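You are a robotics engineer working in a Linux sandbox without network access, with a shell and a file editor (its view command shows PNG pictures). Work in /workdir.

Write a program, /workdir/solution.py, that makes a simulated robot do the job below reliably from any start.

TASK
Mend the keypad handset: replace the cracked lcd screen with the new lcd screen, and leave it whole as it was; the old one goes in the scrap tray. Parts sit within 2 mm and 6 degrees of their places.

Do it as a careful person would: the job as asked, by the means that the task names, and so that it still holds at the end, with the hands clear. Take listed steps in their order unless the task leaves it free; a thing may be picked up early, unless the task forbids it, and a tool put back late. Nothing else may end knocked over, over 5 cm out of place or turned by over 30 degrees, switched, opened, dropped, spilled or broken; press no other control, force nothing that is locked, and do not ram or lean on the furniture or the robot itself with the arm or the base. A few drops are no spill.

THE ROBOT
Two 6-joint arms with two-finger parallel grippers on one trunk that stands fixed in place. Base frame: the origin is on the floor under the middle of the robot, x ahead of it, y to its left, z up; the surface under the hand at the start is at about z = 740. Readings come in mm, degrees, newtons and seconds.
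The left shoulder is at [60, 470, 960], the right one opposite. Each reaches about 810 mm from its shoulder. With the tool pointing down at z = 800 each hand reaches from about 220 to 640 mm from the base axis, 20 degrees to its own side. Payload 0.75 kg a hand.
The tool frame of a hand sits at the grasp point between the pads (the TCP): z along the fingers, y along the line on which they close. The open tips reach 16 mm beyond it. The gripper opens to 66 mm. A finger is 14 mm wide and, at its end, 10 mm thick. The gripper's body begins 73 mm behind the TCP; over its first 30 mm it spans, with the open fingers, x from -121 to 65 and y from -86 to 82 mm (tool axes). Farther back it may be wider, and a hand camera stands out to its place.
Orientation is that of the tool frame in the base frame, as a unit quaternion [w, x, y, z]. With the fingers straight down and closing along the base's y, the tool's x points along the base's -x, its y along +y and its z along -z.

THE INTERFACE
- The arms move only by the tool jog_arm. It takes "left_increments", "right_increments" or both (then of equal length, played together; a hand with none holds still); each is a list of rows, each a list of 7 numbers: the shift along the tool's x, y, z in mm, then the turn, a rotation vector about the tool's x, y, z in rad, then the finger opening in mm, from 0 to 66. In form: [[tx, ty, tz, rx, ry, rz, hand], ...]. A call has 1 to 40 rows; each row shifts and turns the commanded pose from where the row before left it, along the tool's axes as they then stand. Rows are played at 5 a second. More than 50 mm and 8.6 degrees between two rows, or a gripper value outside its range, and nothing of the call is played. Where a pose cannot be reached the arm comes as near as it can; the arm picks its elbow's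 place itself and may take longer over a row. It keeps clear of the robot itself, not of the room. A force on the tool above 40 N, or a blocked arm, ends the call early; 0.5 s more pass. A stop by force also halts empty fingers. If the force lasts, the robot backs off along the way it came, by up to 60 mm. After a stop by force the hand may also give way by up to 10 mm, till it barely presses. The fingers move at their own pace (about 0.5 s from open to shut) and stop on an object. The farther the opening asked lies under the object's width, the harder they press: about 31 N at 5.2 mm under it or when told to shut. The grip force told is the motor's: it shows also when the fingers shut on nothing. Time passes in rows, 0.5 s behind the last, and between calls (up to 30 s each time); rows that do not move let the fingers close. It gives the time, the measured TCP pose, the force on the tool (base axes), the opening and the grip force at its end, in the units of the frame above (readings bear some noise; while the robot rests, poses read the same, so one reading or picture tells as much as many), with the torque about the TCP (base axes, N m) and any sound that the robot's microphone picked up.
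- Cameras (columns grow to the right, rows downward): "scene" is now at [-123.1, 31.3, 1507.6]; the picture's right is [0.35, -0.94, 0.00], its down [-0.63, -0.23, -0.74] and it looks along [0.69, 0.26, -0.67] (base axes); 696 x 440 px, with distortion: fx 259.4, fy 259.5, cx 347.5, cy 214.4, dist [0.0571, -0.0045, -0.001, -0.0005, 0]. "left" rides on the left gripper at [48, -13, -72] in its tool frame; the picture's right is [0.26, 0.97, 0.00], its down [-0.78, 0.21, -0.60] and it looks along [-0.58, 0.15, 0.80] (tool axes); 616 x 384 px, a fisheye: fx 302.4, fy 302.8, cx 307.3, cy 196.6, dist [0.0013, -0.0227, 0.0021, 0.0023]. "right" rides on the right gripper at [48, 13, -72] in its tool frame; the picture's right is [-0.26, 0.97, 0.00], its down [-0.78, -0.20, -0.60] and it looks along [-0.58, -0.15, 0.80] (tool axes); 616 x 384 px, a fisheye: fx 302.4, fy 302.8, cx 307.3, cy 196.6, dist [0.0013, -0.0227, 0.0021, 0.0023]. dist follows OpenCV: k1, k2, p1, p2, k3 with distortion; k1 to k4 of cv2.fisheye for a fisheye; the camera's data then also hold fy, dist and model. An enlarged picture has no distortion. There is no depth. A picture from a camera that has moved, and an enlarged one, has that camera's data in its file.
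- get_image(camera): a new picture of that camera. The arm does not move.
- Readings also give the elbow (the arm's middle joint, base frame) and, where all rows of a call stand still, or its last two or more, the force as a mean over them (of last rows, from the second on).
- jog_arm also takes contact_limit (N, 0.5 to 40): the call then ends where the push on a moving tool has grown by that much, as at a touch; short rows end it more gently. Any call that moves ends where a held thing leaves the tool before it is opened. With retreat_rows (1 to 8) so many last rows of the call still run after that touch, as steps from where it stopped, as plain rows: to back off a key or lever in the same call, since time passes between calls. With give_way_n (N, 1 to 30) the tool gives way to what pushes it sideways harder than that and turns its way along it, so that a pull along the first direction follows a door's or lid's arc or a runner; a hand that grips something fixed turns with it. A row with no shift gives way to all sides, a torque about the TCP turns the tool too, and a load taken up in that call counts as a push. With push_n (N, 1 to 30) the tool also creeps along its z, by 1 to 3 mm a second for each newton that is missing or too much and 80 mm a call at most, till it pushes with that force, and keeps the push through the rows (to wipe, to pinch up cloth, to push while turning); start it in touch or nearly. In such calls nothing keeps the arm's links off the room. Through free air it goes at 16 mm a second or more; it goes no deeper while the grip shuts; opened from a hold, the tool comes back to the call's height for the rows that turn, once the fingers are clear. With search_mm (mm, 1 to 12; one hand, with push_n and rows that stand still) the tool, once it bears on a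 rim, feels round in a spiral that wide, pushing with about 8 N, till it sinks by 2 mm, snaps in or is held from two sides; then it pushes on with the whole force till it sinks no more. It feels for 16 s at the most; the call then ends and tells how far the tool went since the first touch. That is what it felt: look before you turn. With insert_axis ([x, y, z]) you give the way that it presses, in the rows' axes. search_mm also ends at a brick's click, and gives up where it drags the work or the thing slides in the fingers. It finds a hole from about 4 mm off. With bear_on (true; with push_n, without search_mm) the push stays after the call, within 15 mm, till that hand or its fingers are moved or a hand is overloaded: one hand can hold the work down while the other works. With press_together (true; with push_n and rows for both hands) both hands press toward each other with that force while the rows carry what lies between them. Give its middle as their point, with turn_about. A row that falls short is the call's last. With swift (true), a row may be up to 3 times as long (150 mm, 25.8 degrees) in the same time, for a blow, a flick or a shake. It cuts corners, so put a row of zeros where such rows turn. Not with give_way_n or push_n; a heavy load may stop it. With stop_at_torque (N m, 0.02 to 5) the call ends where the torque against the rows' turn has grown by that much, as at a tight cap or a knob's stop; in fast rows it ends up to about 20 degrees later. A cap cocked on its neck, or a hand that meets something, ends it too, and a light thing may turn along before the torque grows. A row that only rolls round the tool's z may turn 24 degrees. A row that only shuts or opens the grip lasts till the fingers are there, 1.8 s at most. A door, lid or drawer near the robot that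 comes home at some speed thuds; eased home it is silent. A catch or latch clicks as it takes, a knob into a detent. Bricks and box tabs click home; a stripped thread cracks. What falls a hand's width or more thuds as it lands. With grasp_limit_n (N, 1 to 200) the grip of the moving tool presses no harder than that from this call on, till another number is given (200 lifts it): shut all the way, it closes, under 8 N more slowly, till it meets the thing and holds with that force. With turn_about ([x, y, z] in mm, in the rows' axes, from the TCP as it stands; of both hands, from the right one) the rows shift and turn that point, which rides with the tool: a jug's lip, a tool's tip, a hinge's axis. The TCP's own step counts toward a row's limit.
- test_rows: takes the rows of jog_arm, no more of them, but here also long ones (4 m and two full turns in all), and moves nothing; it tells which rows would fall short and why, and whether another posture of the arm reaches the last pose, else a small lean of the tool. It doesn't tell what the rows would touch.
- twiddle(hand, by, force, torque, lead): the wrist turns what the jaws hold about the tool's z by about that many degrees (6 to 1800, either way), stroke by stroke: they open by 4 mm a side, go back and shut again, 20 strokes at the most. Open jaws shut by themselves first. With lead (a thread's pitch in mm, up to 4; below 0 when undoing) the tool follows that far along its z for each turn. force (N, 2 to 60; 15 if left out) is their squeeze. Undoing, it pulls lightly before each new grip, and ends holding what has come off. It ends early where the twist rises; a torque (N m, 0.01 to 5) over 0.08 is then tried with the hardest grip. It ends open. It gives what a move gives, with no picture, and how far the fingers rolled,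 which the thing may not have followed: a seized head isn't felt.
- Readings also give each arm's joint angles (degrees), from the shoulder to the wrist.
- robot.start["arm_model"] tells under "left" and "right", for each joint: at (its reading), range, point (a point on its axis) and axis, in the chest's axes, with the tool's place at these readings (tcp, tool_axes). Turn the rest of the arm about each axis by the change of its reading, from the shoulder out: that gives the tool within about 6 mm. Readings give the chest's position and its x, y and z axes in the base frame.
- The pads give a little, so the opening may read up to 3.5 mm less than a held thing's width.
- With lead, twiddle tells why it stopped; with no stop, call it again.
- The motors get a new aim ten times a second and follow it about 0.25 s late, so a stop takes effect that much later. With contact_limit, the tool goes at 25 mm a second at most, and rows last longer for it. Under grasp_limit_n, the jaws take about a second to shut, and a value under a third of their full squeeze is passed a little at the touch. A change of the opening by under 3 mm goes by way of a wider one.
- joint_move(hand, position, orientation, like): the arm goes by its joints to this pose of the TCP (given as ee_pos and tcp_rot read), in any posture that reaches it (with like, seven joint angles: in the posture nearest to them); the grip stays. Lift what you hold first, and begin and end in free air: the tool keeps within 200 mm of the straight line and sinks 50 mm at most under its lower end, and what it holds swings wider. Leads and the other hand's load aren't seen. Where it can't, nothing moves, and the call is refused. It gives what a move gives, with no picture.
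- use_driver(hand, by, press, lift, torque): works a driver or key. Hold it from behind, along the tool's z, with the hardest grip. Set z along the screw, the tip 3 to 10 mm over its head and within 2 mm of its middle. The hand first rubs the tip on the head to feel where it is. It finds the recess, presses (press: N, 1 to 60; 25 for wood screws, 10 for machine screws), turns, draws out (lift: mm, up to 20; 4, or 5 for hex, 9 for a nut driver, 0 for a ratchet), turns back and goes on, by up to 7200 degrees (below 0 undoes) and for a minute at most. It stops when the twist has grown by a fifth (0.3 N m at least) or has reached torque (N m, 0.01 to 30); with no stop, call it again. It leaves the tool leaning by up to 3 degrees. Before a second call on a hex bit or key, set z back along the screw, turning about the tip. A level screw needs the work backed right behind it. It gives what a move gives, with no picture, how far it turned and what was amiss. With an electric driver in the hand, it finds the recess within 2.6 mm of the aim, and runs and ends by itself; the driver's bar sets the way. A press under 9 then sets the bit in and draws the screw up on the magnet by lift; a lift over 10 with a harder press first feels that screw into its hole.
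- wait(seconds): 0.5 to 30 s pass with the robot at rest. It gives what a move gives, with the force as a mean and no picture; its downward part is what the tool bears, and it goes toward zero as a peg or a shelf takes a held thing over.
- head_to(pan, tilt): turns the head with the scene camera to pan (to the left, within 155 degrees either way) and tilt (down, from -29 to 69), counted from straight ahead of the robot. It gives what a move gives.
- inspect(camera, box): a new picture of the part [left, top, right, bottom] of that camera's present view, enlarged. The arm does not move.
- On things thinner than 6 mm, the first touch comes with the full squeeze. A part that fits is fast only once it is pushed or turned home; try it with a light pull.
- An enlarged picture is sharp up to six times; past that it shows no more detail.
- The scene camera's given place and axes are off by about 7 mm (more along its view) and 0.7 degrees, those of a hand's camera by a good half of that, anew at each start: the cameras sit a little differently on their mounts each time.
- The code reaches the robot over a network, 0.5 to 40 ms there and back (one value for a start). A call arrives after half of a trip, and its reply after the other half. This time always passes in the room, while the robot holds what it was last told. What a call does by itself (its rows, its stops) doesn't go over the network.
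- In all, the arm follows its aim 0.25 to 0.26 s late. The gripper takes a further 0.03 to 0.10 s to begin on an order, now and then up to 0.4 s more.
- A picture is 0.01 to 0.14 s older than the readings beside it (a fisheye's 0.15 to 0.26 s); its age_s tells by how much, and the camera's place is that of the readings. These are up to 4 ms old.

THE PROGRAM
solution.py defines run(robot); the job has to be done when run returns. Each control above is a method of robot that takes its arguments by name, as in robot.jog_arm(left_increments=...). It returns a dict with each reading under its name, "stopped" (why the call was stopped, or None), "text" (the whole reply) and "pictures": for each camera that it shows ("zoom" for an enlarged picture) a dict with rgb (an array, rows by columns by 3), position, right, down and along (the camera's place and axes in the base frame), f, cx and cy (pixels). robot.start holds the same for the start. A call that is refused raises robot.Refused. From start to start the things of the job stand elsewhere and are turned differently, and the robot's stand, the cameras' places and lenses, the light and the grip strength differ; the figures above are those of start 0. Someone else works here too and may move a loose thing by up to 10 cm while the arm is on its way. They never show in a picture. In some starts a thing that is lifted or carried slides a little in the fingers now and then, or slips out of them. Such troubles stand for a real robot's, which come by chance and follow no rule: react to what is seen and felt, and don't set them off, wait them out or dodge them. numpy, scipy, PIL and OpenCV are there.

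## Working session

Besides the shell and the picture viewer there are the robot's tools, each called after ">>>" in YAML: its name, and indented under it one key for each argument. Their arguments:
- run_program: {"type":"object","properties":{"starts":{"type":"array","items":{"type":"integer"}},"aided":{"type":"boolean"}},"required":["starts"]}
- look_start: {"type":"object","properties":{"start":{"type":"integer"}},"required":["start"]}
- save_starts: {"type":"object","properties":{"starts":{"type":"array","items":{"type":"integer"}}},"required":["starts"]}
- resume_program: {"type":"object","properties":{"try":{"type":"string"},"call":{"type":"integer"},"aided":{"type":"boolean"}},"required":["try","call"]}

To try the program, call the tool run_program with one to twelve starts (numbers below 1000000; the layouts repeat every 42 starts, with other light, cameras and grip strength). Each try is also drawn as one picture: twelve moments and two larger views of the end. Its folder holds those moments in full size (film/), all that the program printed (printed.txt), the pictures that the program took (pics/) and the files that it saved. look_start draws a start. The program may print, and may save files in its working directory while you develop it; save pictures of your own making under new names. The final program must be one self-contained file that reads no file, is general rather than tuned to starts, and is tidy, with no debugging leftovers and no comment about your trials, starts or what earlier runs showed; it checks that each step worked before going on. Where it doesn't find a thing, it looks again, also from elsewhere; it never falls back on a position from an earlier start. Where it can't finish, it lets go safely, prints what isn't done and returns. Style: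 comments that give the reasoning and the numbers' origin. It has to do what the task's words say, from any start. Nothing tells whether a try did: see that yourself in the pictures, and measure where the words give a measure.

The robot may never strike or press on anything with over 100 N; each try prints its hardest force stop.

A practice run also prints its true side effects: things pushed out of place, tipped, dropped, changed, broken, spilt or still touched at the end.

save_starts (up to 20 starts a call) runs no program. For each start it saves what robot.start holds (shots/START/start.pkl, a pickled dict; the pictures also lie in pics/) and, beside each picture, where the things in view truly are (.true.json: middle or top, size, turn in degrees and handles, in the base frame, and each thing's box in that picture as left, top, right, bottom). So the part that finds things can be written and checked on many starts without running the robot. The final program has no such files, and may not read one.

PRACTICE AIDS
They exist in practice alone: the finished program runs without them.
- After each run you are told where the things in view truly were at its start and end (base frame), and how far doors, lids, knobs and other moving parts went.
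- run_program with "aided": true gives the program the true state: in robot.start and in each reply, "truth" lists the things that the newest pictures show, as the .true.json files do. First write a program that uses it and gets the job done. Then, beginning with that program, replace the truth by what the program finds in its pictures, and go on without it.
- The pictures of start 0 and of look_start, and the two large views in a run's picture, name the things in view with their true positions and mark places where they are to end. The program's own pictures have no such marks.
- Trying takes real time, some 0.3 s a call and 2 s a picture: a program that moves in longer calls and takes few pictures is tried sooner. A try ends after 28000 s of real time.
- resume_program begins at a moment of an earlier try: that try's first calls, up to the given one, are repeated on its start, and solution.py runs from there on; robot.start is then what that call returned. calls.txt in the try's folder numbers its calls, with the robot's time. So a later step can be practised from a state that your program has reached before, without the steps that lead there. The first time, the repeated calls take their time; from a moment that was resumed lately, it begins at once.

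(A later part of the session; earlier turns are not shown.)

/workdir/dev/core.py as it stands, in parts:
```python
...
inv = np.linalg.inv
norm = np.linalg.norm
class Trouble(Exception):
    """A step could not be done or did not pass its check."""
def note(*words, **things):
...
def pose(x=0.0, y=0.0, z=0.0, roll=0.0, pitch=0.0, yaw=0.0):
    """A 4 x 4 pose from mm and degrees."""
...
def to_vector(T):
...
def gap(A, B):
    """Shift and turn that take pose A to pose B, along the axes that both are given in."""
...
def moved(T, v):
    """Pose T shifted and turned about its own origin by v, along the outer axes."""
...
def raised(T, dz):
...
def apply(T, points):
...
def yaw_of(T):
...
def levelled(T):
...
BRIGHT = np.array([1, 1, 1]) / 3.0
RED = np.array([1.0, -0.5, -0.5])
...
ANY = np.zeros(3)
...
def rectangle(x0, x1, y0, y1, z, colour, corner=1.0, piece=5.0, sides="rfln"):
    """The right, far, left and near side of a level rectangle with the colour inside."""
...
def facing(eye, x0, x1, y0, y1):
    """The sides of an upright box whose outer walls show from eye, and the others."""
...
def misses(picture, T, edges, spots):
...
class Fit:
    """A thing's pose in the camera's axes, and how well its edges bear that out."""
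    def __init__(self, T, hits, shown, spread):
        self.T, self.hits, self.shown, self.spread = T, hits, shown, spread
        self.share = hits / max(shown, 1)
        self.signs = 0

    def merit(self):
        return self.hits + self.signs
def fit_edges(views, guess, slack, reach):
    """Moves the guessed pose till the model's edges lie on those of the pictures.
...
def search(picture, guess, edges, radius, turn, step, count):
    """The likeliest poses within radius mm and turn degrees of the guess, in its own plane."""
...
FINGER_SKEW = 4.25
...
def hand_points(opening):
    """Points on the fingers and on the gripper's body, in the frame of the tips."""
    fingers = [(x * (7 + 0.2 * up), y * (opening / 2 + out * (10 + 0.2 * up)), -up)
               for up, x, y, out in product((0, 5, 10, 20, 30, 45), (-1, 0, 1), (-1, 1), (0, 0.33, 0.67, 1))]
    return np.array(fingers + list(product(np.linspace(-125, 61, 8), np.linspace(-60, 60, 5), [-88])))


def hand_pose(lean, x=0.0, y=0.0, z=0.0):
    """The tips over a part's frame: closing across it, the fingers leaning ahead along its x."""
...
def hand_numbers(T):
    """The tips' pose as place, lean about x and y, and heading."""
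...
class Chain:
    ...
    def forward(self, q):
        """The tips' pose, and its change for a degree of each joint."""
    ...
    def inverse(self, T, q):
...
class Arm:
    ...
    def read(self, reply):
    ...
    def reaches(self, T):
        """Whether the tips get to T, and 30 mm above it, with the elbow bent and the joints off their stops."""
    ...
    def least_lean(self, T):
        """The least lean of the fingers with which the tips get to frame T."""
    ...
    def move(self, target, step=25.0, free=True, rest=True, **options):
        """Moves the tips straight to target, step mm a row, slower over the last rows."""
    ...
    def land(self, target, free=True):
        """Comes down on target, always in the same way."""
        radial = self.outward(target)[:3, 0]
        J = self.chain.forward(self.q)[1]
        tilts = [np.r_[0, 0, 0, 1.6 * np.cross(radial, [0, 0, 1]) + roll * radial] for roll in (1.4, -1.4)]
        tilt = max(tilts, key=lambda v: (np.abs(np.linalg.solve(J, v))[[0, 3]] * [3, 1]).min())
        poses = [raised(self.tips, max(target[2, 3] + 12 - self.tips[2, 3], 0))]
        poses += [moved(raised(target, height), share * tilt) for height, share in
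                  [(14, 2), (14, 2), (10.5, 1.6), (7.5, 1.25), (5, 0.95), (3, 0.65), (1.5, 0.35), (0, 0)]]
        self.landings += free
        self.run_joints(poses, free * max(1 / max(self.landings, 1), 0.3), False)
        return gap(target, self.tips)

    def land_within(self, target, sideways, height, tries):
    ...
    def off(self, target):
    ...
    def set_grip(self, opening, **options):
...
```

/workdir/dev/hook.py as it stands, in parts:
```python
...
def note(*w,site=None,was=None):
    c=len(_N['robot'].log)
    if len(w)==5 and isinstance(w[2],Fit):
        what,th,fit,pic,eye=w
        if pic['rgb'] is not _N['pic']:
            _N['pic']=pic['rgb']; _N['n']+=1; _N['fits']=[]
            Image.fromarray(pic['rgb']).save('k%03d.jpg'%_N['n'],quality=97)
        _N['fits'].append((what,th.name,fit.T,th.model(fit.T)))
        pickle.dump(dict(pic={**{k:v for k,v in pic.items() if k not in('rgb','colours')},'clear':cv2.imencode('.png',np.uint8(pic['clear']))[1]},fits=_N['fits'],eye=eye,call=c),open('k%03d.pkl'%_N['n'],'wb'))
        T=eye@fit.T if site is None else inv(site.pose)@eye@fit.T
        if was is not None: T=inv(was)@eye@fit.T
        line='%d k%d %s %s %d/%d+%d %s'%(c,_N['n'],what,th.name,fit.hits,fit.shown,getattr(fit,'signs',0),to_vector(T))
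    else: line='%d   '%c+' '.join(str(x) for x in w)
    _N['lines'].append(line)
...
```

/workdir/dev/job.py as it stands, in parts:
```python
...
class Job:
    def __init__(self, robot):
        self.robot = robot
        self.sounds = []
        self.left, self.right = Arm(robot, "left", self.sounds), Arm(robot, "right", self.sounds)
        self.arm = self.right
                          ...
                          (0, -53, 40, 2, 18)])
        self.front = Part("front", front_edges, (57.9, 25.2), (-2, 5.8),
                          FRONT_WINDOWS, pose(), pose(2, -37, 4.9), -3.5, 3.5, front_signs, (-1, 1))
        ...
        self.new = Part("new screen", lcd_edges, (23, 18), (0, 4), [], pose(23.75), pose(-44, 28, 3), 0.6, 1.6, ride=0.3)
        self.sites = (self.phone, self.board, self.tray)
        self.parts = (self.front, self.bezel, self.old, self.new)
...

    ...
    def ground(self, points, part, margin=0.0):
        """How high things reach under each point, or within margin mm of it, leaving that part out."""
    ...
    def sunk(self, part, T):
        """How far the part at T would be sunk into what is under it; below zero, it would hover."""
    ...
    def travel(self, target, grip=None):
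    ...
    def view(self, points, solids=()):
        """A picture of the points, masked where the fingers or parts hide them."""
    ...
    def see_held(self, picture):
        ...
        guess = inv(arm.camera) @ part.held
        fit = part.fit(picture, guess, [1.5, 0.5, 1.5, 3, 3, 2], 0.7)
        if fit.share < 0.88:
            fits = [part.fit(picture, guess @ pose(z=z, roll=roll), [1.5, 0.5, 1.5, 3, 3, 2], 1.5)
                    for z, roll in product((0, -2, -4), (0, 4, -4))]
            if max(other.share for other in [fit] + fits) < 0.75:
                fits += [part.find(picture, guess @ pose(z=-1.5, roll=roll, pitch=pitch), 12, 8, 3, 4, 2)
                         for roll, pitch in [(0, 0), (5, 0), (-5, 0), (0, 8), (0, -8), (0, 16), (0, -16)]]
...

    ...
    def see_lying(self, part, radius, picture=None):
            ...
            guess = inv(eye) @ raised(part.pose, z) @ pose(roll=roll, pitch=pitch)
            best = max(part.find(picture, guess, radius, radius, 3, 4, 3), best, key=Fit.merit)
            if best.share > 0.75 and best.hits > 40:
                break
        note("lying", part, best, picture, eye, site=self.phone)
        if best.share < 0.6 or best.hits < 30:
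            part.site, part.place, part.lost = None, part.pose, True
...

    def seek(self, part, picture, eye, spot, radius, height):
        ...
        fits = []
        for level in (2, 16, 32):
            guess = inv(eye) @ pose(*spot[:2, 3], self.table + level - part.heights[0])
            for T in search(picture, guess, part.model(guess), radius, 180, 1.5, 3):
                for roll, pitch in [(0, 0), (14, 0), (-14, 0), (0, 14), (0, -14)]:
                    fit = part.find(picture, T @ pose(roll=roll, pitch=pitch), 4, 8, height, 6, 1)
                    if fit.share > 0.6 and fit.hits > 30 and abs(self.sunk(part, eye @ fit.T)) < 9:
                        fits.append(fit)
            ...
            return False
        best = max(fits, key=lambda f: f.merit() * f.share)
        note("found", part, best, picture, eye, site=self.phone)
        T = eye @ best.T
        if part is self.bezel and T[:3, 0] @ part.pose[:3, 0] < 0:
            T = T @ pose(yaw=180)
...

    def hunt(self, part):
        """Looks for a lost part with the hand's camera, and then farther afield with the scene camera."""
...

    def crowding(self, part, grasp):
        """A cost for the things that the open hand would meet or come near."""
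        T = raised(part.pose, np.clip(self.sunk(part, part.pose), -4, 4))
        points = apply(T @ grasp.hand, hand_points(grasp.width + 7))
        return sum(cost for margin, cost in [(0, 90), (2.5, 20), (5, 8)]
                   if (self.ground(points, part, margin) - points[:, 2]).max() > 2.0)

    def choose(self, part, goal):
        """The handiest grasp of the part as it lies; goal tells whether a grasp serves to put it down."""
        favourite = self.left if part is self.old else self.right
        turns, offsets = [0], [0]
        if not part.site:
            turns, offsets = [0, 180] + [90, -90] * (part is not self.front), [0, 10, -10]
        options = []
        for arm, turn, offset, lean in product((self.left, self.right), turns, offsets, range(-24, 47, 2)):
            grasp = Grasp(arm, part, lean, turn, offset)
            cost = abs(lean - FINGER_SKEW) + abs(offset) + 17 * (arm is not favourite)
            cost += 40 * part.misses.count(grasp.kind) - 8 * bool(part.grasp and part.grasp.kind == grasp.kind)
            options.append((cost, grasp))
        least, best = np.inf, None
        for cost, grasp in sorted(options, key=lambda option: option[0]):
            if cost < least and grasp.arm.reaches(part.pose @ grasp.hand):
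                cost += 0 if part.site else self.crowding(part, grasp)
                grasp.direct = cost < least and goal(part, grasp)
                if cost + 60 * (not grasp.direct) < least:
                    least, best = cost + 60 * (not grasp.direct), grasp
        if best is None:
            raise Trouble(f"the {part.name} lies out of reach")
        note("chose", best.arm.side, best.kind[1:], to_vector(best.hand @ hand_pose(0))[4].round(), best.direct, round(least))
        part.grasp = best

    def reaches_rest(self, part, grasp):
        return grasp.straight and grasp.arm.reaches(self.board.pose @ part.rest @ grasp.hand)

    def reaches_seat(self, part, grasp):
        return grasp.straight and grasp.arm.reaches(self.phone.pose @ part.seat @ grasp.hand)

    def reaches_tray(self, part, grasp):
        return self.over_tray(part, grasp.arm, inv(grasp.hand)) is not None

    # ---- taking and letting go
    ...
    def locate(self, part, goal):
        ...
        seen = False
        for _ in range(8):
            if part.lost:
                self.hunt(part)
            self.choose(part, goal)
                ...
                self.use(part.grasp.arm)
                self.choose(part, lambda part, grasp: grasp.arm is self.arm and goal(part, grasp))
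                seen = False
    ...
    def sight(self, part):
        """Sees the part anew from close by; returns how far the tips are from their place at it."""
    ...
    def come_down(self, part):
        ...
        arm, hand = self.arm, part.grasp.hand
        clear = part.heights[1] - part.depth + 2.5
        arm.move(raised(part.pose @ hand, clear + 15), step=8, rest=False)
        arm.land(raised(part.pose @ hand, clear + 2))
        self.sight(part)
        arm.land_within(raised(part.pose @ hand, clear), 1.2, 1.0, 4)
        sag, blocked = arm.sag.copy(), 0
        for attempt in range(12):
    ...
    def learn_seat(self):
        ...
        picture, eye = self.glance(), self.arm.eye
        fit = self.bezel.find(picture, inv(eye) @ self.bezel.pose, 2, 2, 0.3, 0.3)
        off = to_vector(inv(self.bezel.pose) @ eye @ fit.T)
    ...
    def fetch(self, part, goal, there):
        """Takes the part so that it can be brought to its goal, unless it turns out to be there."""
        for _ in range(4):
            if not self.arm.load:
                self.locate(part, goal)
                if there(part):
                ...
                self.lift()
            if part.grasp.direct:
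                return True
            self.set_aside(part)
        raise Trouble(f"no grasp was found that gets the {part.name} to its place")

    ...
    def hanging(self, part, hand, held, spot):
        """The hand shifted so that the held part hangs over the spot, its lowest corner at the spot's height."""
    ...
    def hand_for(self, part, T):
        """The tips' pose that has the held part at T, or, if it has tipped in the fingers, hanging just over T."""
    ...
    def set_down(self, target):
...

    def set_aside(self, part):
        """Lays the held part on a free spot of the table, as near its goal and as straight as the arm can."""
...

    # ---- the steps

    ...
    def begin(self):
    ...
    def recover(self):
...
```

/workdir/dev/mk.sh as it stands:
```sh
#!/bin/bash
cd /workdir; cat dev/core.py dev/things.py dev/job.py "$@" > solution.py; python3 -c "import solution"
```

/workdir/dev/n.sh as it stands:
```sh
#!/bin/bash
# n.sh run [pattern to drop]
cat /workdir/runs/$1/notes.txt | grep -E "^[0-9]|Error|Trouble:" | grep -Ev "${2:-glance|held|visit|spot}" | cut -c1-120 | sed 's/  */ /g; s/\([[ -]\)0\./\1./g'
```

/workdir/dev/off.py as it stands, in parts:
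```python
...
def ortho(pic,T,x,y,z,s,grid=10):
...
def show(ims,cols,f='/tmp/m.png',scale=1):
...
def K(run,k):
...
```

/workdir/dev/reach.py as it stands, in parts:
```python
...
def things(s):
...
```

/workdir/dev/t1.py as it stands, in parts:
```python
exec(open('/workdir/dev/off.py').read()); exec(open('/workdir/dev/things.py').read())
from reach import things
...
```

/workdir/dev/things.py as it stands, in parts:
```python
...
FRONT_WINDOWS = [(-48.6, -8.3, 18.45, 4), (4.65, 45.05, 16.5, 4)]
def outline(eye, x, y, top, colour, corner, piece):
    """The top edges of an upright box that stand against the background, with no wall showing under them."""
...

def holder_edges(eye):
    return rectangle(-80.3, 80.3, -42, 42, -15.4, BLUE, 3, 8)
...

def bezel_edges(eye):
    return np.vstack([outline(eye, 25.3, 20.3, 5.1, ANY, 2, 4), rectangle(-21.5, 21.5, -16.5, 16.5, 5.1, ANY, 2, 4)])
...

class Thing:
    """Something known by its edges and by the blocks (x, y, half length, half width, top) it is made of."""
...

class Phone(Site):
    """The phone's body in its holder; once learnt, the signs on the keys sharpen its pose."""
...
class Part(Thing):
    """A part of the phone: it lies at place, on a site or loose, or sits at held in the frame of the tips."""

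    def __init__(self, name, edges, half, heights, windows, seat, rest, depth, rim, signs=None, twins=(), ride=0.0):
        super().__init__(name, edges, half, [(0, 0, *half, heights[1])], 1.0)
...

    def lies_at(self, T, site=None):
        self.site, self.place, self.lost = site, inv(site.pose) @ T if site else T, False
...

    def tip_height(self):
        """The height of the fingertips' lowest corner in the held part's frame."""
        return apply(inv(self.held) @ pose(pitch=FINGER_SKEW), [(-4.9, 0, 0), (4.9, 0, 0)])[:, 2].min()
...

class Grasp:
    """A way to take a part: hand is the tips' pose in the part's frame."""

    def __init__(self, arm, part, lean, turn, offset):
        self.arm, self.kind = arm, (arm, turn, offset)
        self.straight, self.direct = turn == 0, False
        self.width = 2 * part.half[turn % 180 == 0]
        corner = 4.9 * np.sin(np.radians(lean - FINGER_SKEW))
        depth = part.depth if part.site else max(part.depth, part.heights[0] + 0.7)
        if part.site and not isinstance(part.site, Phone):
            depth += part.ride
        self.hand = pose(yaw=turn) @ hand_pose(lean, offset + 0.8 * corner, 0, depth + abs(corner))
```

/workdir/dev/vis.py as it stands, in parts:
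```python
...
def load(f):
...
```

View /tmp/m.png

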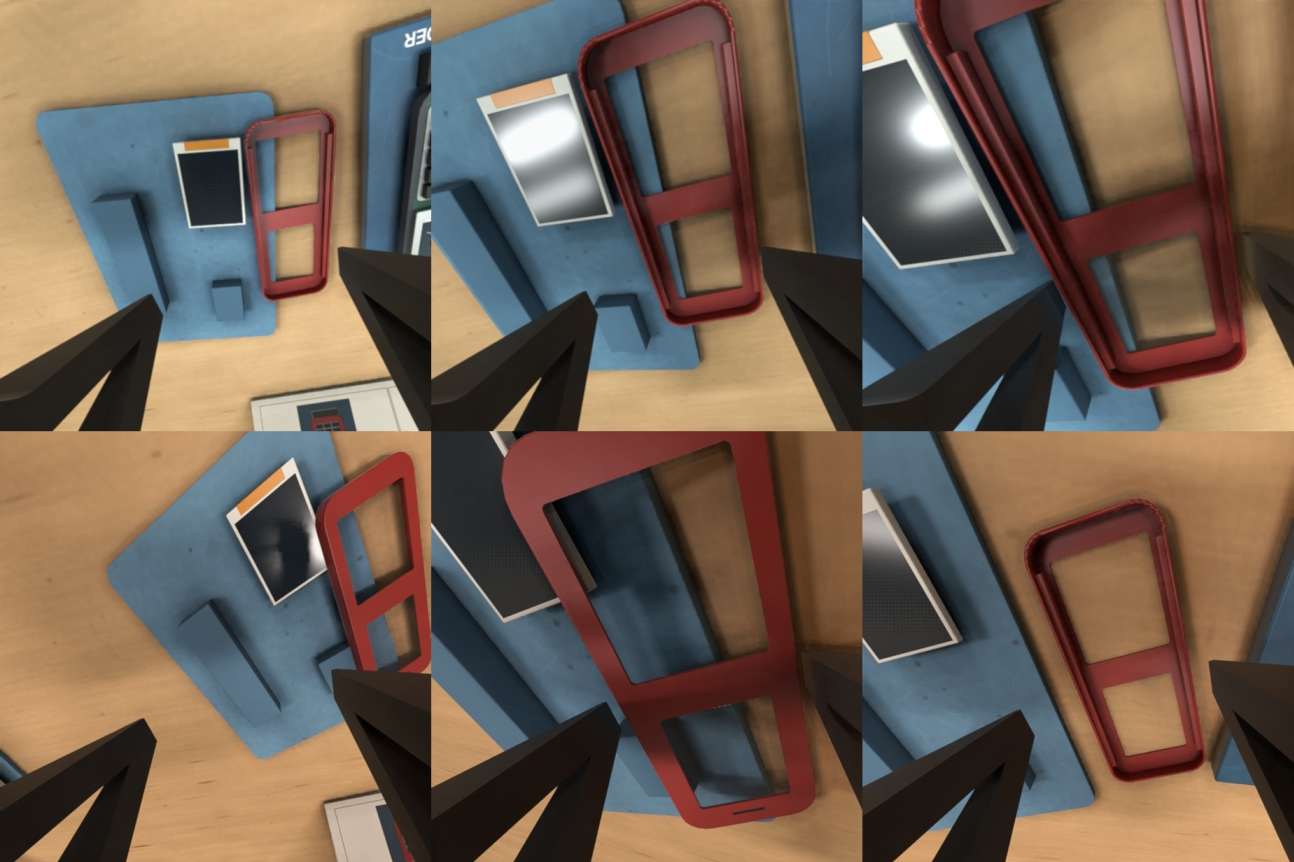

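```bash
cd /workdir; dev/n.sh 039_start91 "glance| land " | awk '$1>=229 && $1<=345' | grep -v "=====" | cut -c1-110 | head -75; python3 dev/tr.py 039:91 229 345 "bezel" | head -20; python3 - <<'EOF'
import pickle
s,log=pickle.load(open('runs/039_start91/log.pkl','rb'))
print(s['arm_model']['right']['range'])
EOF
```

```text
229 DROP bezel
230 TROUBLE drop (injected)
236 k55 found bezel 43/67+-17 [19.48 -4.38 6.83 -6.15 21.61 -176.89]
236 chose right (0, 0) -16.0 True 4
238 k56 lying bezel 55/67+-22 [18.03 -.67 5.00 -.12 -.14 -.40]
238 chose right (0, 0) -16.0 True 4
240 k57 lying bezel 54/67+5 [12.69 2.19 12.10 .10 -1.42 .21]
240 chose right (0, 0) -16.0 True 4
243 k58 lying bezel 44/67+-33 [21.14 .43 5.57 -.34 1.55 -.31]
246 k59 lying bezel 31/67+-14 [32.79 3.01 -4.42 -.56 .72 -.14]
246 TROUBLE the bezel is no longer where it was
252 k60 found bezel 40/55+-20 [25.40 -.68 .55 7.31 1.67 -.07]
252 chose right (0, -10) -14.0 True 20
254 k61 lying bezel 44/67+-15 [20.98 -.52 9.06 2.53 6.76 .62]
254 chose right (0, -10) -18.0 True 16
257 k62 lying bezel 38/63+-28 [18.07 2.41 14.46 -.81 3.35 -.72]
260 k63 lying bezel 40/67+-27 [15.77 2.28 9.06 2.54 -6.40 2.95]
260 TROUBLE the bezel is no longer where it was
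265 k64 found bezel 41/55+-8 [25.59 -.69 -.20 4.56 1.83 -.02]
265 chose right (0, 10) -18.0 True 24
267 k65 lying bezel 54/67+-45 [29.08 -.63 -7.17 .32 -1.21 .05]
267 chose right (0, 10) -18.0 True 44
270 k66 lying bezel 40/67+-28 [32.73 .66 -12.26 .18 -.23 .01]
270 TROUBLE the bezel is no longer where it was
276 k67 found bezel 46/67+-15 [25.51 -.97 -.23 2.87 -8.81 179.73]
276 chose left (0, 0) -24.0 True 37
279 chose left (0, 0) -24.0 True 29
281 k68 lying bezel 40/67+-14 [18.85 2.97 -1.32 -.38 -.04 4.31]
284 k69 found bezel 41/55+-20 [24.99 .43 1.16 -3.05 -8.17 -175.39]
284 chose left (0, 0) -18.0 True 23
286 k70 lying bezel 53/67+-41 [20.23 -.01 3.32 -.45 -2.17 3.75]
286 chose left (0, 0) -18.0 True 23
287 k71 site phone holder 67/67+118 [411.70 1.89 772.10 -.12 .26 1.27]
287 k71 lying bezel 53/67+-23 [16.97 .79 3.67 .03 -.52 -.14]
290 k72 lying bezel 36/62+-20 [15.00 -2.29 11.22 -.59 -2.67 -.54]
290 TROUBLE the bezel is no longer where it was
296 k73 found bezel 47/67+-29 [22.50 4.11 -1.49 -.37 -2.50 .24]
296 chose left (0, -10) -16.0 True 39
298 k74 lying bezel 50/67+-26 [29.38 1.82 4.26 .27 -1.52 .14]
298 chose left (0, -10) -16.0 True 31
299 k75 lying bezel 63/67+-36 [20.80 .60 3.00 -.16 -2.03 -.00]
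302 k76 lying bezel 39/67+-20 [21.98 4.81 -7.30 .35 .95 .04]
302 TROUBLE the bezel is no longer where it was
307 k77 found bezel 53/67+-25 [15.62 2.61 5.31 -4.56 .91 -179.25]
307 chose left (0, 10) -22.0 True 45
309 k78 lying bezel 51/67+-6 [14.50 -1.09 10.49 -1.46 -1.04 .14]
309 chose left (0, 10) -20.0 True 35
312 k79 lying bezel 38/67+-16 [15.12 -.95 7.75 .23 -1.98 .13]
312 TROUBLE the bezel is no longer where it was
318 k80 found bezel 46/67+-16 [20.59 4.86 -2.86 3.33 -.33 -179.79]
318 chose right (0, 10) -16.0 True 62
321 chose right (0, 10) -16.0 True 54
323 k81 lying bezel 47/67+-22 [22.94 2.48 6.66 -.34 .78 -4.02]
323 chose right (0, 0) -18.0 True 54
324 k82 site phone holder 66/66+92 [412.91 3.89 772.13 .05 .04 -2.55]
324 k82 lying bezel 40/67+-5 [16.15 1.15 8.13 -.05 -2.06 -.11]
327 k83 lying bezel 47/67+-29 [21.51 2.47 8.92 -.08 .31 -.07]
331 k84 lying bezel 47/67+-34 [27.75 -1.50 -2.59 .04 1.54 .02]
331 beside [-6.03 4.34 11.88]
333 k85 lying bezel 42/67+-36 [34.95 -1.21 -12.04 -.01 -.47 -.04]
333 beside [-6.34 -.04 10.79]
333 TROUBLE the fingers do not get down beside the bezel
336 chose right (0, -10) -16.0 True 180
338 k86 lying bezel 29/67+-3 [41.84 -1.37 -19.29 .17 3.25 .31]
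340 k87 seek bezel 32/67+-45 [23.94 1.91 1.23 -1.95 -10.10 -.86]
345 k88 found bezel 62/67+14 [59.92 -143.96 -14.01 -1.12 -24.44 -165.45]
345 chose right (0, -10) -14.0 True 52
229  screen bezel [478, -146, 753] y-80 t18 [745, 762]
[[-175.0, 175.0], [-104.0, 70.0], [0.0, 0.0], [2.0, 178.0], [-175.0, 175.0], [-105.0, 126.0], [-175.0, 175.0]]
```

```bash
cd /workdir; cat > /tmp/r.py <<'EOF'
import pickle,types
exec(open('/workdir/dev/core.py').read())
np.set_printoptions(linewidth=200,formatter={'float':lambda x:'%.0f'%x})
s,log=pickle.load(open('/workdir/runs/039_start91/log.pkl','rb'))
s['pictures']={k:dict(right=[1,0,0],down=[0,1,0],along=[0,0,1],position=[0,0,0]) for k in('left','right')}
arm=Arm(types.SimpleNamespace(start=s),'right',[])
print(arm.chain.wrist, arm.chain.shoulder, arm.chain.points)
for x in (300,380,460,540):
  for y in (-350,-250,-150,-50,50):
    out=[]
    for yaw in range(-110,111,20):
        q=arm.chain.at; ok=True
        for lean in (0,20,40,60,76):
            T=pose(x,y,790,yaw=yaw)@hand_pose(lean); q=arm.chain.inverse(T,q)
        e=norm(gap(arm.chain.forward(q)[0],T))
        ok=e<.1 and np.all((arm.chain.range[:,0]+2.5<q)&(q<arm.chain.range[:,1]-2.5))
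        out.append('%4.0f/%-4.0f'%(q[3],q[4]) if ok else '    -    ')
    print(x,'%4d'%y,' '.join(out))
EOF
python3 /tmp/r.py
```

```text
[-4 0 -215] [60 -470 960] [[60 -470 912]
 [60 -470 960]
 [122 -362 1239]
 [221 -190 1262]
 [270 -103 1274]
 [269 -105 1169]]
300 -350  -25/107   -35/99    -46/89    -59/81       -         -         -         -         -         -         -       54/84  
300 -250  -19/122   -31/113   -42/102   -53/91    -68/81       -         -         -         -         -         -       72/79  
300 -150     -         -      -43/118   -52/103   -64/89    -81/78   -105/74       -        6/-86      -         -       88/76  
300  -50     -         -         -         -      -64/98    -77/82    -98/71   -127/67       -         -      128/67     99/71  
300   50     -         -         -         -         -         -      -91/70   -118/59   -152/55       -      135/56    104/64  
380 -350  -33/115   -44/103   -56/91    -71/81       -         -         -         -         -         -       72/80     56/90  
380 -250     -      -41/118   -51/103   -63/89    -79/79       -         -         -         -         -       89/76     69/84  
380 -150     -         -         -      -60/100   -73/85    -92/74   -119/70       -         -         -      105/71     81/79  
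380  -50     -         -         -         -      -70/93    -84/76   -108/66   -140/62       -      149/62    116/64     90/73  
380   50     -         -         -         -         -         -      -97/64   -126/53   -164/49    157/49    121/54     93/66  
460 -350     -      -52/107   -63/92    -78/80   -101/73       -         -         -         -       93/75     73/83     59/97  
460 -250     -         -      -58/104   -70/88    -88/76   -113/70       -       -2/-75      -      110/70     85/77     68/89  
460 -150     -         -         -         -      -79/81   -100/69   -130/64       -         -      125/64     97/70     77/83  
460  -50     -         -         -         -         -      -90/71   -115/59   -150/54       -      137/55    105/62     83/77  
460   50     -         -         -         -         -         -         -         -         -         -         -         -    
540 -350     -         -      -68/93    -83/78   -106/68   -138/66       -         -      118/66     91/73     73/86       -    
540 -250     -         -         -      -75/86    -93/71   -120/63       -         -      135/62    104/67     82/78       -    
540 -150     -         -         -         -      -83/77   -105/63   -137/56       -      150/55    116/59     90/71       -    
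540  -50     -         -         -         -         -         -         -         -         -         -         -         -    
540   50     -         -         -         -         -         -         -         -         -         -         -         -    
```

```bash
cd /workdir; ls shots | head -30; cat > /tmp/e.py <<'EOF'
exec(open('/workdir/dev/off.py').read())
ims=[]
for r in ['039:85','039:87','039:89','039:91','038:94','037:52']:
    d=K(r,1); ph=[f for f in d['fits'] if f[1]=='phone holder'][0][2]
    T=ph.copy()
    if (d['eye']@T)[0,0]<0: T=T@pose(yaw=180)
    ims.append(ortho(d['pic'],T,(-250,330),(-560,560),-30,.55,50))
show(ims,2)
EOF
python3 /tmp/e.py
```

```text
0
1
10
11
12
13
14
15
16
17
18
19
2
3
4
5
6
7
8
9
```

View /tmp/m.png

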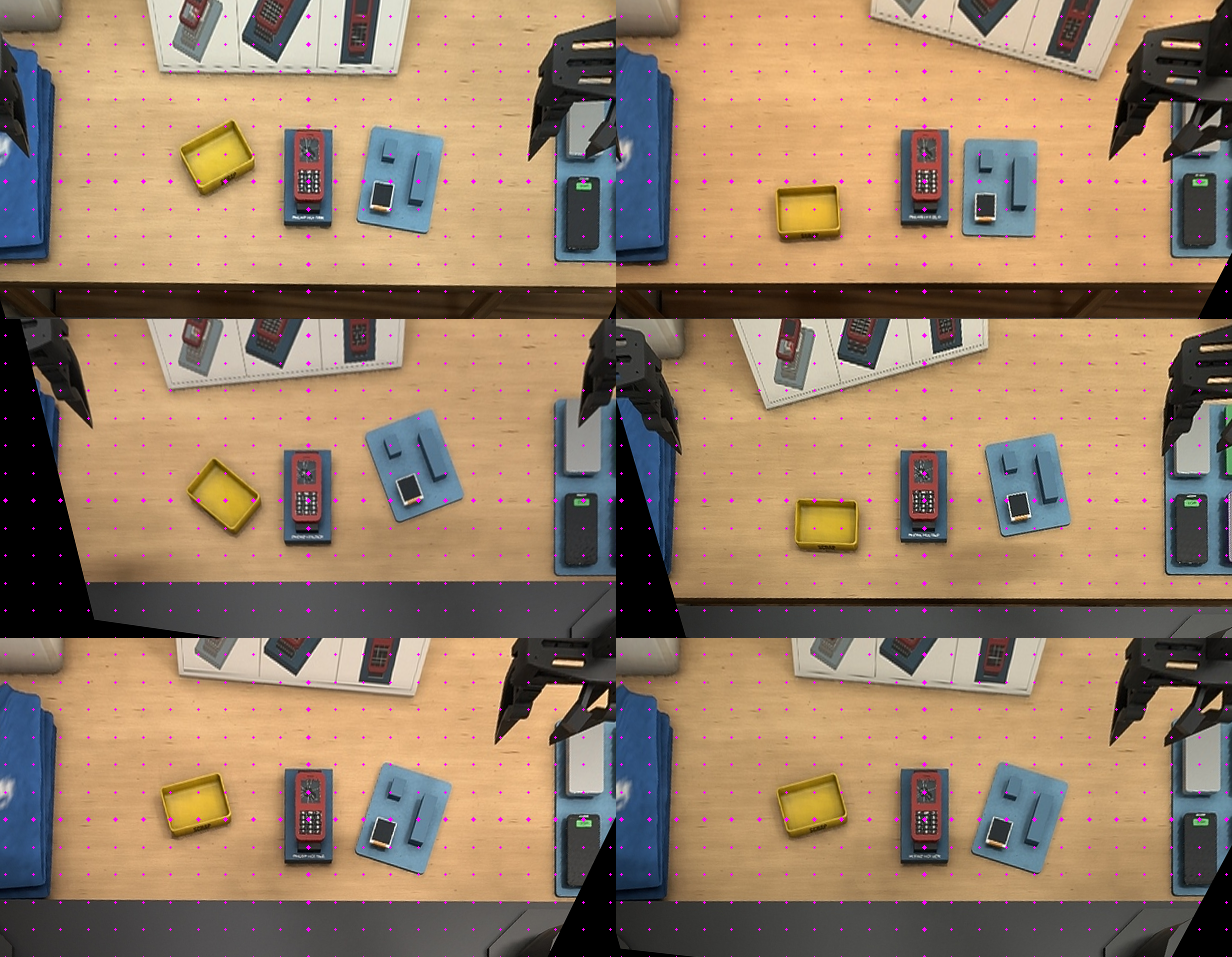

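```bash
cd /workdir; python3 - <<'EOF'
p='/workdir/dev/things.py'; s=open(p).read()
def rep(a,b,n=1):
    global s
    assert s.count(a)>=1,a
    s=s.replace(a,b)
rep('''def holder_edges(eye):''','''def silhouette(eye, x, y, bottom, top, colour, corner, piece):
    """The outline, closed by the foot of the walls that show."""
    foot = rectangle(-x, x, -y, y, bottom, colour, corner, piece, facing(eye, -x, x, -y, y)[0])
    return np.vstack([outline(eye, x, y, top, colour, corner, piece), foot])


def holder_edges(eye):''')
rep('''def bezel_edges(eye):''','''def front_back_edges(eye):
    edges = [silhouette(eye, 57.9, 25.2, -2, 5.8, RED, 12, 6)]
    for x0, x1, y, _ in FRONT_WINDOWS:
        edges.append(rectangle(x0, x1, -y, y, -1, -RED, 1, 4, "fn" + "".join(set("lr") - set(facing(eye, x0, x1, -y, y)[0]))))
    return np.vstack(edges)


def bezel_back_edges(eye):
    return np.vstack([silhouette(eye, 25.3, 20.3, 0, 5.1, ANY, 2, 4), rectangle(-21.5, 21.5, -16.5, 16.5, 0.5, ANY, 2, 4)])


def lcd_back_edges(eye):
    return silhouette(eye, 23, 18, 0, 4, BRIGHT, 1, 4)


def bezel_edges(eye):''')
a=s.index('class Thing:'); b=s.index('class Phone(Site):')
s=s[:a]+'''class Look:
    """What something looks like: its edges as a function of the eye's place, searched for in steps of step mm."""

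    def __init__(self, edges, step):
        self.edges, self.step = edges, step

    def model(self, T):
        return self.edges(inv(T)[:3, 3])

    def fit(self, picture, guess, slack, reach=2.0):
        return fit_edges([(picture, self.model)], guess, slack, reach)

    def find(self, picture, guess, radius, turn, height=5.0, tilt=2.0, count=3):
        """The best fit within radius mm and turn degrees of the guess (camera's axes)."""
        poses = search(picture, guess, self.model(guess), radius, turn, self.step, count)
        slack = [2 * self.step, 2 * self.step, height, tilt, tilt, 3.0]
        return max((self.fit(picture, T, slack, 2.5 * self.step) for T in poses), key=Fit.merit)


class Face(Look):
    """One side of a part, lying uppermost; signs gives further evidence, twins are shifts that look nearly alike."""

    def __init__(self, edges, signs=None, twins=(), symmetric=False):
        super().__init__(edges, 1.0)
        self.signs, self.twins, self.symmetric = signs, twins, symmetric

    def fit(self, picture, guess, slack, reach=2.0):
        fits = [super().fit(picture, guess, slack, reach)]
        if fits[0].share > 0.5:
            for x in self.twins:
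                fits.append(super().fit(picture, fits[0].T @ pose(x), slack, 0.4 * abs(x)))
        for fit in fits:
            fit.face, fit.signs = self, self.signs(picture, fit.T) if self.signs else 0
        return max(fits, key=Fit.merit)


class Thing:
    """Something that takes up room, as blocks (x, y, half length, half width, top) in its own frame."""

    def __init__(self, name, half, blocks):
        self.name, self.half, self.blocks = name, half, blocks

    def corners(self, T, margin=0.0):
        x, y = np.add(self.half, margin)
        return apply(T, [(x, y, 0), (x, -y, 0), (-x, y, 0), (-x, -y, 0)])


class Site(Thing, Look):
    """Something that stands on the table, its frame level mm above it; pose is where it was last seen."""

    def __init__(self, name, edges, half, level, blocks):
        Thing.__init__(self, name, half, blocks)
        Look.__init__(self, edges, 3.0)
        self.level = level
        self.pose = None


'''+s[b:]
a=s.index('    def __init__(self, name, edges, half, heights, windows'); b=s.index('    def lies_at(')
s=s[:a]+'''    def __init__(self, name, faces, half, heights, windows, seat, rest, depth, rim, ride=0.0):
        super().__init__(name, half, [(0, 0, *half, heights[1])])
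        self.faces, self.face = faces, faces[0]
        self.heights, self.windows, self.seat, self.rest = heights, windows, seat, rest
        self.depth, self.rim, self.ride = depth, rim, ride
        self.site = self.place = self.held = self.grasp = None
        self.lost = False
        self.misses = []

    @property
    def pose(self):
        return self.site.pose @ self.place if self.site else self.place

    @property
    def flipped(self):
        return self.face is not self.faces[0]

    def likeliest(self, picture, fit):
        """The fit, or one of the part turned end for end or upside down if that clearly explains more."""
        others = [face.find(picture, fit.T @ pose(yaw=yaw), 7, 4, 6, 5, 2)
                  for face in self.faces for yaw in (0, 180)[:2 - face.symmetric]]
        return max([fit] + others, key=lambda other: other.merit() * other.share + 3 * (other is fit))

'''+s[b:]
a=s.index('class Grasp:')
s=s[:a]+'''class Grasp:
    """A way to take a part: hand is the tips' pose in the part's frame."""

    def __init__(self, arm, part, lean, turn, offset, roll):
        self.arm, self.lean, self.kind = arm, lean, (arm, turn, offset)
        self.straight, self.direct = turn == 0 and abs(roll) < 3, False
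        along, across = part.half[::1 if turn % 180 == 0 else -1]
        self.width, self.behind = 2 * across, along + offset
        corner = 4.9 * np.sin(np.radians(lean - FINGER_SKEW))
        depth = part.depth if part.site else max(part.depth, part.heights[0] + 0.7)
        if part.site and not isinstance(part.site, Phone):
            depth += part.ride
        self.hand = pose(roll=roll, yaw=turn) @ hand_pose(lean, offset + 0.8 * corner, 0, depth + abs(corner))

    def tip_height(self):
        """How high the higher fingertip ends, in the part's frame."""
        corners = [[(x, y * self.width / 2, 0) for x in (-4.9, 4.9)] for y in (-1, 1)]
        return apply(self.hand @ pose(pitch=FINGER_SKEW), corners)[..., 2].min(axis=1).max()
'''
open(p,'w').write(s)

p='/workdir/dev/core.py'; s=open(p).read()
rep('''        self.signs = 0

    def merit''','''        self.signs, self.face = 0, None

    def merit''')
rep('''    return np.array(fingers + list(product(np.linspace(-125, 61, 8), np.linspace(-60, 60, 5), [-88])))''',
'''    body = product(np.linspace(-125, 61, 8), np.linspace(-60, 60, 5), [-88])
    wrist = product((-55, 0, 50), (-45, 0, 45), (-130, -170, -215))
    return np.array([*fingers, *body, *wrist])''')
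rep('''        poses += [moved(raised(target, height), share * tilt) for height, share in
''','''        up = [0, 0, 1.0] - target[2, 1] * target[:3, 1]
        poses += [moved(moved(target, height * up), share * tilt) for height, share in
''')
open(p,'w').write(s)

p='/workdir/dev/job.py'; s=open(p).read()
a=s.index('        self.front = Part('); b=s.index('        self.sites = ')
s=s[:a]+'''        front = Face(front_edges, front_signs, (-1, 1)), Face(front_back_edges)
        bezel = Face(bezel_edges, bezel_signs, (-3.8, 3.8), True), Face(bezel_back_edges, symmetric=True)
        lcd = Face(lcd_edges), Face(lcd_back_edges, symmetric=True)
        self.front = Part("front", front, (57.9, 25.2), (-2, 5.8), FRONT_WINDOWS, pose(), pose(2, -37, 4.9), -3.5, 3.5)
        self.bezel = Part("bezel", bezel, (25.3, 20.3), (0, 5.1), [(-21.5, 21.5, 16.5, 1)],
                          pose(23.75), pose(40, 28, -5), 1.6, 3.8, 0.7)
        self.old = Part("cracked screen", lcd, (23, 18), (0, 4), [], pose(23.75), None, 0.6, 1.6)
        self.new = Part("new screen", lcd, (23, 18), (0, 4), [], pose(23.75), pose(-44, 28, 3), 0.6, 1.6, 0.3)
'''+s[b:]
rep("fit = part.fit(picture, guess, [1.5","fit = part.face.fit(picture, guess, [1.5")
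rep("fits = [part.fit(picture","fits = [part.face.fit(picture")
rep("fits += [part.find(picture","fits += [part.face.find(picture")
rep("best = max(part.find(picture, guess, radius, radius, 3, 4, 3), best, key=Fit.merit)","best = max(part.face.find(picture, guess, radius, radius, 3, 4, 3), best, key=Fit.merit)")
rep("fit = self.bezel.find(","fit = self.bezel.face.find(")
a=s.index('    def crowding('); b=s.index('    def reaches_rest(')
s=s[:a]+'''    def crowding(self, part, grasp):
        """Raises the grasp till the open hand clears what lies round the part; returns a cost for that."""
        T = raised(part.pose, np.clip(self.sunk(part, part.pose), -4, 4))
        points = apply(T @ grasp.hand, hand_points(grasp.width + 7))
        dips = [(self.ground(points, part, margin) - points[:, 2]).max() for margin in (0, 2.5, 5)]
        lift = np.clip(dips[0] - 1.0, 0, 10)
        grasp.hand = raised(grasp.hand, lift)
        overlap = part.heights[1] - grasp.tip_height()
        return 30 * max(3.0 - overlap, 0) + 100 * (overlap < 1.2) + (np.array(dips[1:]) - lift > 2.0) @ [20, 8]

    def grasps(self, part):
        """The ways to take the part as it lies, each with a cost, the handiest first."""
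        favourite = self.left if part is self.old else self.right
        turns, offsets = [0], [0]
        if not part.site:
            turns, offsets = [0, 180] + [90, -90] * (part is not self.front), [0, 10, -10, 16]
        options = []
        for turn in turns:
            slope = np.degrees(np.arcsin((part.pose @ pose(yaw=turn))[2, 1]))
            rolls = [-np.sign(slope) * roll for roll in (0, 4, 8, 12) if roll < max(abs(slope), 1)]
            for arm, offset, roll, lean in product((self.left, self.right), offsets, rolls, range(-28, 47, 2)):
                grasp = Grasp(arm, part, lean, turn, offset, roll)
                cost = abs(lean - FINGER_SKEW) + abs(offset) + 2 * abs(roll) + 17 * (arm is not favourite)
                cost += 40 * part.misses.count(grasp.kind) - 8 * bool(part.grasp and part.grasp.kind == grasp.kind)
                if grasp.behind < 2 * part.half[turn % 180 != 0] - 6:
                    options.append((cost, grasp))
        return sorted(options, key=lambda option: option[0])

    def choose(self, part, goal, only=None):
        """Picks the handiest grasp within reach; goal tells whether a grasp serves to put the part down."""
        if self.needs_turning(part):
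            goal = self.serves_to_turn
        least, best = np.inf, None
        for cost, grasp in self.grasps(part):
            if cost >= least:
                break
            cost += 0 if part.site else self.crowding(part, grasp)
            if cost < least and grasp.arm.reaches(part.pose @ grasp.hand):
                grasp.direct = only in (None, grasp.arm) and goal(part, grasp)
                if cost + 60 * (not grasp.direct) < least:
                    least, best = cost + 60 * (not grasp.direct), grasp
        if best is None:
            raise Trouble(f"the {part.name} lies out of reach")
        note("chose", best.arm.side, best.kind[1:], best.lean, to_vector(best.hand @ hand_pose(0))[2:4].round(1), best.direct, round(least))
        part.grasp = best

    def needs_turning(self, part):
        return part.flipped and part is not self.old

    def serves_to_turn(self, part, grasp):
        return grasp.lean <= -26 and grasp.behind >= 28

'''+s[b:]
rep("self.choose(part, lambda part, grasp: grasp.arm is self.arm and goal(part, grasp))","self.choose(part, goal, self.arm)")
rep('''        arm.move(raised(part.pose @ hand, clear + 15), step=8, rest=False)
        arm.land(raised(part.pose @ hand, clear + 2))
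        self.sight(part)
        arm.land_within(raised(part.pose @ hand, clear), 1.2, 1.0, 4)
''','''        arm.move(part.pose @ raised(hand, clear + 15), step=8, rest=False)
        arm.land(part.pose @ raised(hand, clear + 2))
        self.sight(part)
        arm.land_within(part.pose @ raised(hand, clear), 1.2, 1.0, 4)
''')
rep("clear = part.heights[1] - part.depth + 2.5","clear = part.heights[1] + 2.5 - 2 * hand[2, 3] + part.grasp.tip_height() + 2 * (hand[2, 3] - part.grasp.tip_height()) if False else part.heights[1] + 2.5 - part.grasp.tip_heights().min()".split(" if False else ")[1].join(["clear = ",""]))
rep("grasp.tip_height()","grasp.tip_heights().max()")
rep('''            if part.grasp.direct:
                return True
            self.set_aside(part)
''','''            if not part.grasp.direct:
                self.set_aside(part)
            elif self.needs_turning(part):
                self.turn_over(part)
            else:
                return True
''')
rep('''        for _ in range(4):
            if not self.arm.load:
                self.locate''','''        for _ in range(8):
            if not self.arm.load:
                self.locate''')
a=s.index('    def set_aside('); b=s.index('    # ---- the steps')
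s=s[:a]+'''    def free_spots(self, part, room):
        """Spots of the table with room mm free all round, those near the part's goal and the robot first."""
        phone = levelled(self.phone.pose)
        xs, ys = np.arange(room - 145, 175 - room, 20), np.arange(room - 420, 420 - room, 20)
        spots = apply(phone, list(product(xs, ys, [-self.phone.level])))
        spots = spots[self.ground(spots, part, room) < self.table + 1]
        goal = (self.tray if part is self.old else self.phone).pose[:3, 3]
        return sorted(spots, key=lambda spot: norm(spot - goal) + 0.5 * spot[0])

    def set_aside(self, part):
        """Lays the held part on a free spot, as straight as the arm can, or else back where it came from."""
        best = 90 if self.needs_turning(part) else 0
        yaws = sorted(range(-165, 181, 15), key=lambda yaw: abs(abs(yaw) - best))
        places = (pose(*spot, yaw=yaw_of(self.phone.pose) + yaw) @ pose(z=1 - part.heights[0])
                  for yaw, spot in product(yaws, self.free_spots(part, norm(part.half) + 14)))
        T = next((T for T in places if self.arm.reaches(self.hand_for(part, T))), raised(part.pose, 1))
        note("set aside", to_vector(inv(self.phone.pose) @ T))
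        self.travel(raised(self.hand_for(part, T), 30))
        self.view(part.corners(T))
        self.set_down(self.hand_for(part, T))

    def tipping_poses(self, part):
        """Poses of the hand, its fingers nearly level, that stand the held part on its end, and the ways back."""
        arm, length = self.arm, 2 * part.half[0]
        for spot, yaw in product(self.free_spots(part, length / 2 + 20), (0, -20, 20, -40, 40, -60, 60)):
            behind = pose(yaw=yaw)[:3, 0] * -length
            hand = self.hanging(part, pose(yaw=yaw) @ hand_pose(78), part.held, spot - behind / 2 + [0, 0, 4])
            hand = raised(hand, max(self.table + 12 - apply(hand, hand_points(66))[:, 2].min(), 0))
            back = moved(hand, 0.6 * behind)
            points = np.vstack([apply(T, hand_points(66)) for T in (hand, back)])
            if (points[:, 2] - self.ground(points, part, 20)).min() > 8 and arm.reaches(hand) and arm.reaches(back):
                yield hand, back

    def turn_over(self, part):
        """Stands the held part on its end, a little past upright, and lets it topple onto its other face."""
        arm = self.arm
        hand, back = next(self.tipping_poses(part), (None, None))
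        if hand is None:
            raise Trouble(f"there is no room to turn the {part.name} over")
        note("turn over", to_vector(inv(self.phone.pose) @ hand @ hand_pose(-78)))
        above = raised(hand, 45)
        self.travel(pose(*above[:3, 3], yaw=hand_numbers(hand)[5]) @ hand_pose(FINGER_SKEW))
        arm.move(above)
        arm.land_within(raised(hand, 14), 3.0, 1.5, 3)
        arm.land(hand, free=False)
        part.lies_at(pose(*((hand + back) / 2)[:2, 3], self.table))
        part.face, part.lost, arm.load = part.faces[not part.flipped], True, None
        arm.set_grip(66)
        arm.move(back, step=8)
        arm.move(raised(back, 50), step=12)

'''+s[b:]
open(p,'w').write(s)
p='/workdir/dev/things.py'; s=open(p).read()
rep('''    def tip_height(self):
        """How high the higher fingertip ends, in the part's frame."""''','''    def tip_heights(self):
        """How high the two fingertips end, in the part's frame."""''')
rep(".min(axis=1).max()\n",".min(axis=1)\n")
open(p,'w').write(s)
p='/workdir/dev/hook.py'; s=open(p).read()
rep("what,th,fit,pic,eye=w\n","what,th,fit,pic,eye=w\n        if fit.T is None: fit=Fit(pose(z=100),0,0,None)\n        lk=fit.face or getattr(th,'face',th)\n")
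rep("th.model(fit.T)","lk.model(fit.T)")
rep("what,th.name,fit.hits","what,th.name+('(BACK)' if hasattr(th,'faces') and lk is th.faces[1] else ''),fit.hits")
open(p,'w').write(s)
EOF
grep -n "clear = " dev/job.py; grep -n "part.model\|part.find" dev/job.py
```

```text
404:        clear = part.heights[1] + 2.5 - part.grasp.tip_heights().min()
265:            for T in search(picture, guess, part.model(guess), radius, 180, 1.5, 3):
267:                    fit = part.find(picture, T @ pose(roll=roll, pitch=pitch), 4, 8, height, 6, 1)
```

```bash
cd /workdir; python3 - <<'EOF'
p='/workdir/dev/job.py'; s=open(p).read()
def rep(a,b):
    global s
    assert s.count(a)>=1,a
    s=s.replace(a,b)
rep('''        for level in (2, 16, 32):
            guess = inv(eye) @ pose(*spot[:2, 3], self.table + level - part.heights[0])
            for T in search(picture, guess, part.model(guess), radius, 180, 1.5, 3):
''','''        for level, face in product((2, 16, 32), part.faces):
            guess = inv(eye) @ pose(*spot[:2, 3], self.table + level - part.heights[0])
            for T in search(picture, guess, face.model(guess), radius, 90 if face.symmetric else 180, 1.5, 3):
''')
rep("fit = part.find(picture, T @ pose(roll=roll, pitch=pitch), 4, 8, height, 6, 1)","fit = face.find(picture, T @ pose(roll=roll, pitch=pitch), 4, 8, height, 6, 1)")
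rep("if fit.share > 0.6 and fit.hits > 30 and abs(","if fit.share > 0.6 and fit.merit() > 28 and abs(")
rep('''        best = max(fits, key=lambda f: f.merit() * f.share)
''','''        best = part.likeliest(picture, max(fits, key=lambda f: f.merit() * f.share))
        part.face = best.face
''')
rep("if part is self.bezel and T[:3, 0]","if part.face.symmetric and T[:3, 0]")
rep("if best.share < 0.6 or best.hits < 30:","if best.share < 0.6 or best.merit() < 25:")
open(p,'w').write(s)
EOF
cat > dev/flip.py <<'EOF'


# ---- dev: turn parts over, to see their backs
def _turn(job, part):
    part.lies_at(part.pose)
    old = Job.needs_turning
    Job.needs_turning = lambda s, p: p is part
    done = []
    t = Job.turn_over
    def once(s, p):
        t(s, p); done.append(1); raise StopIteration
    Job.turn_over = once
    try: job.fetch(part, None, lambda p: False)
    except StopIteration: pass
    finally: Job.turn_over, Job.needs_turning = t, old
    spot = pose(*part.pose[:2, 3], job.table + 5)
    for dx, dz in [(-25, 100), (-10, 55), (0, 28)]:
        for yaw in (0, 50):
            above = spot @ pose(yaw=yaw) @ pose(dx, 0, dz)
            job.travel(above @ hand_pose(job.arm.least_lean(above)), 60)
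            pic = job.view(apply(spot, list(product((-60, 60), (-60, 60), [0]))))
            note('shot', part, Fit(inv(job.arm.eye) @ spot, 0, 0, None), pic, job.arm.eye, site=job.phone)
def mend(job):
    job.begin()
    for part, steps in [(job.new, 0), (job.front, 0), (job.bezel, 0)]:
        note('=====', 'flip', part.name)
        try:
            if part.site is job.phone or part is job.new:
                job.fetch(part, lambda p, g: True, lambda p: False); job.set_aside(part)
            _turn(job, part)
            job.hunt(part)
        except Trouble as t:
            note('TROUBLE', t); job.recover()
Job.mend = mend
EOF
dev/mk.sh dev/hook.py dev/flip.py
```

```text
(no output)
```

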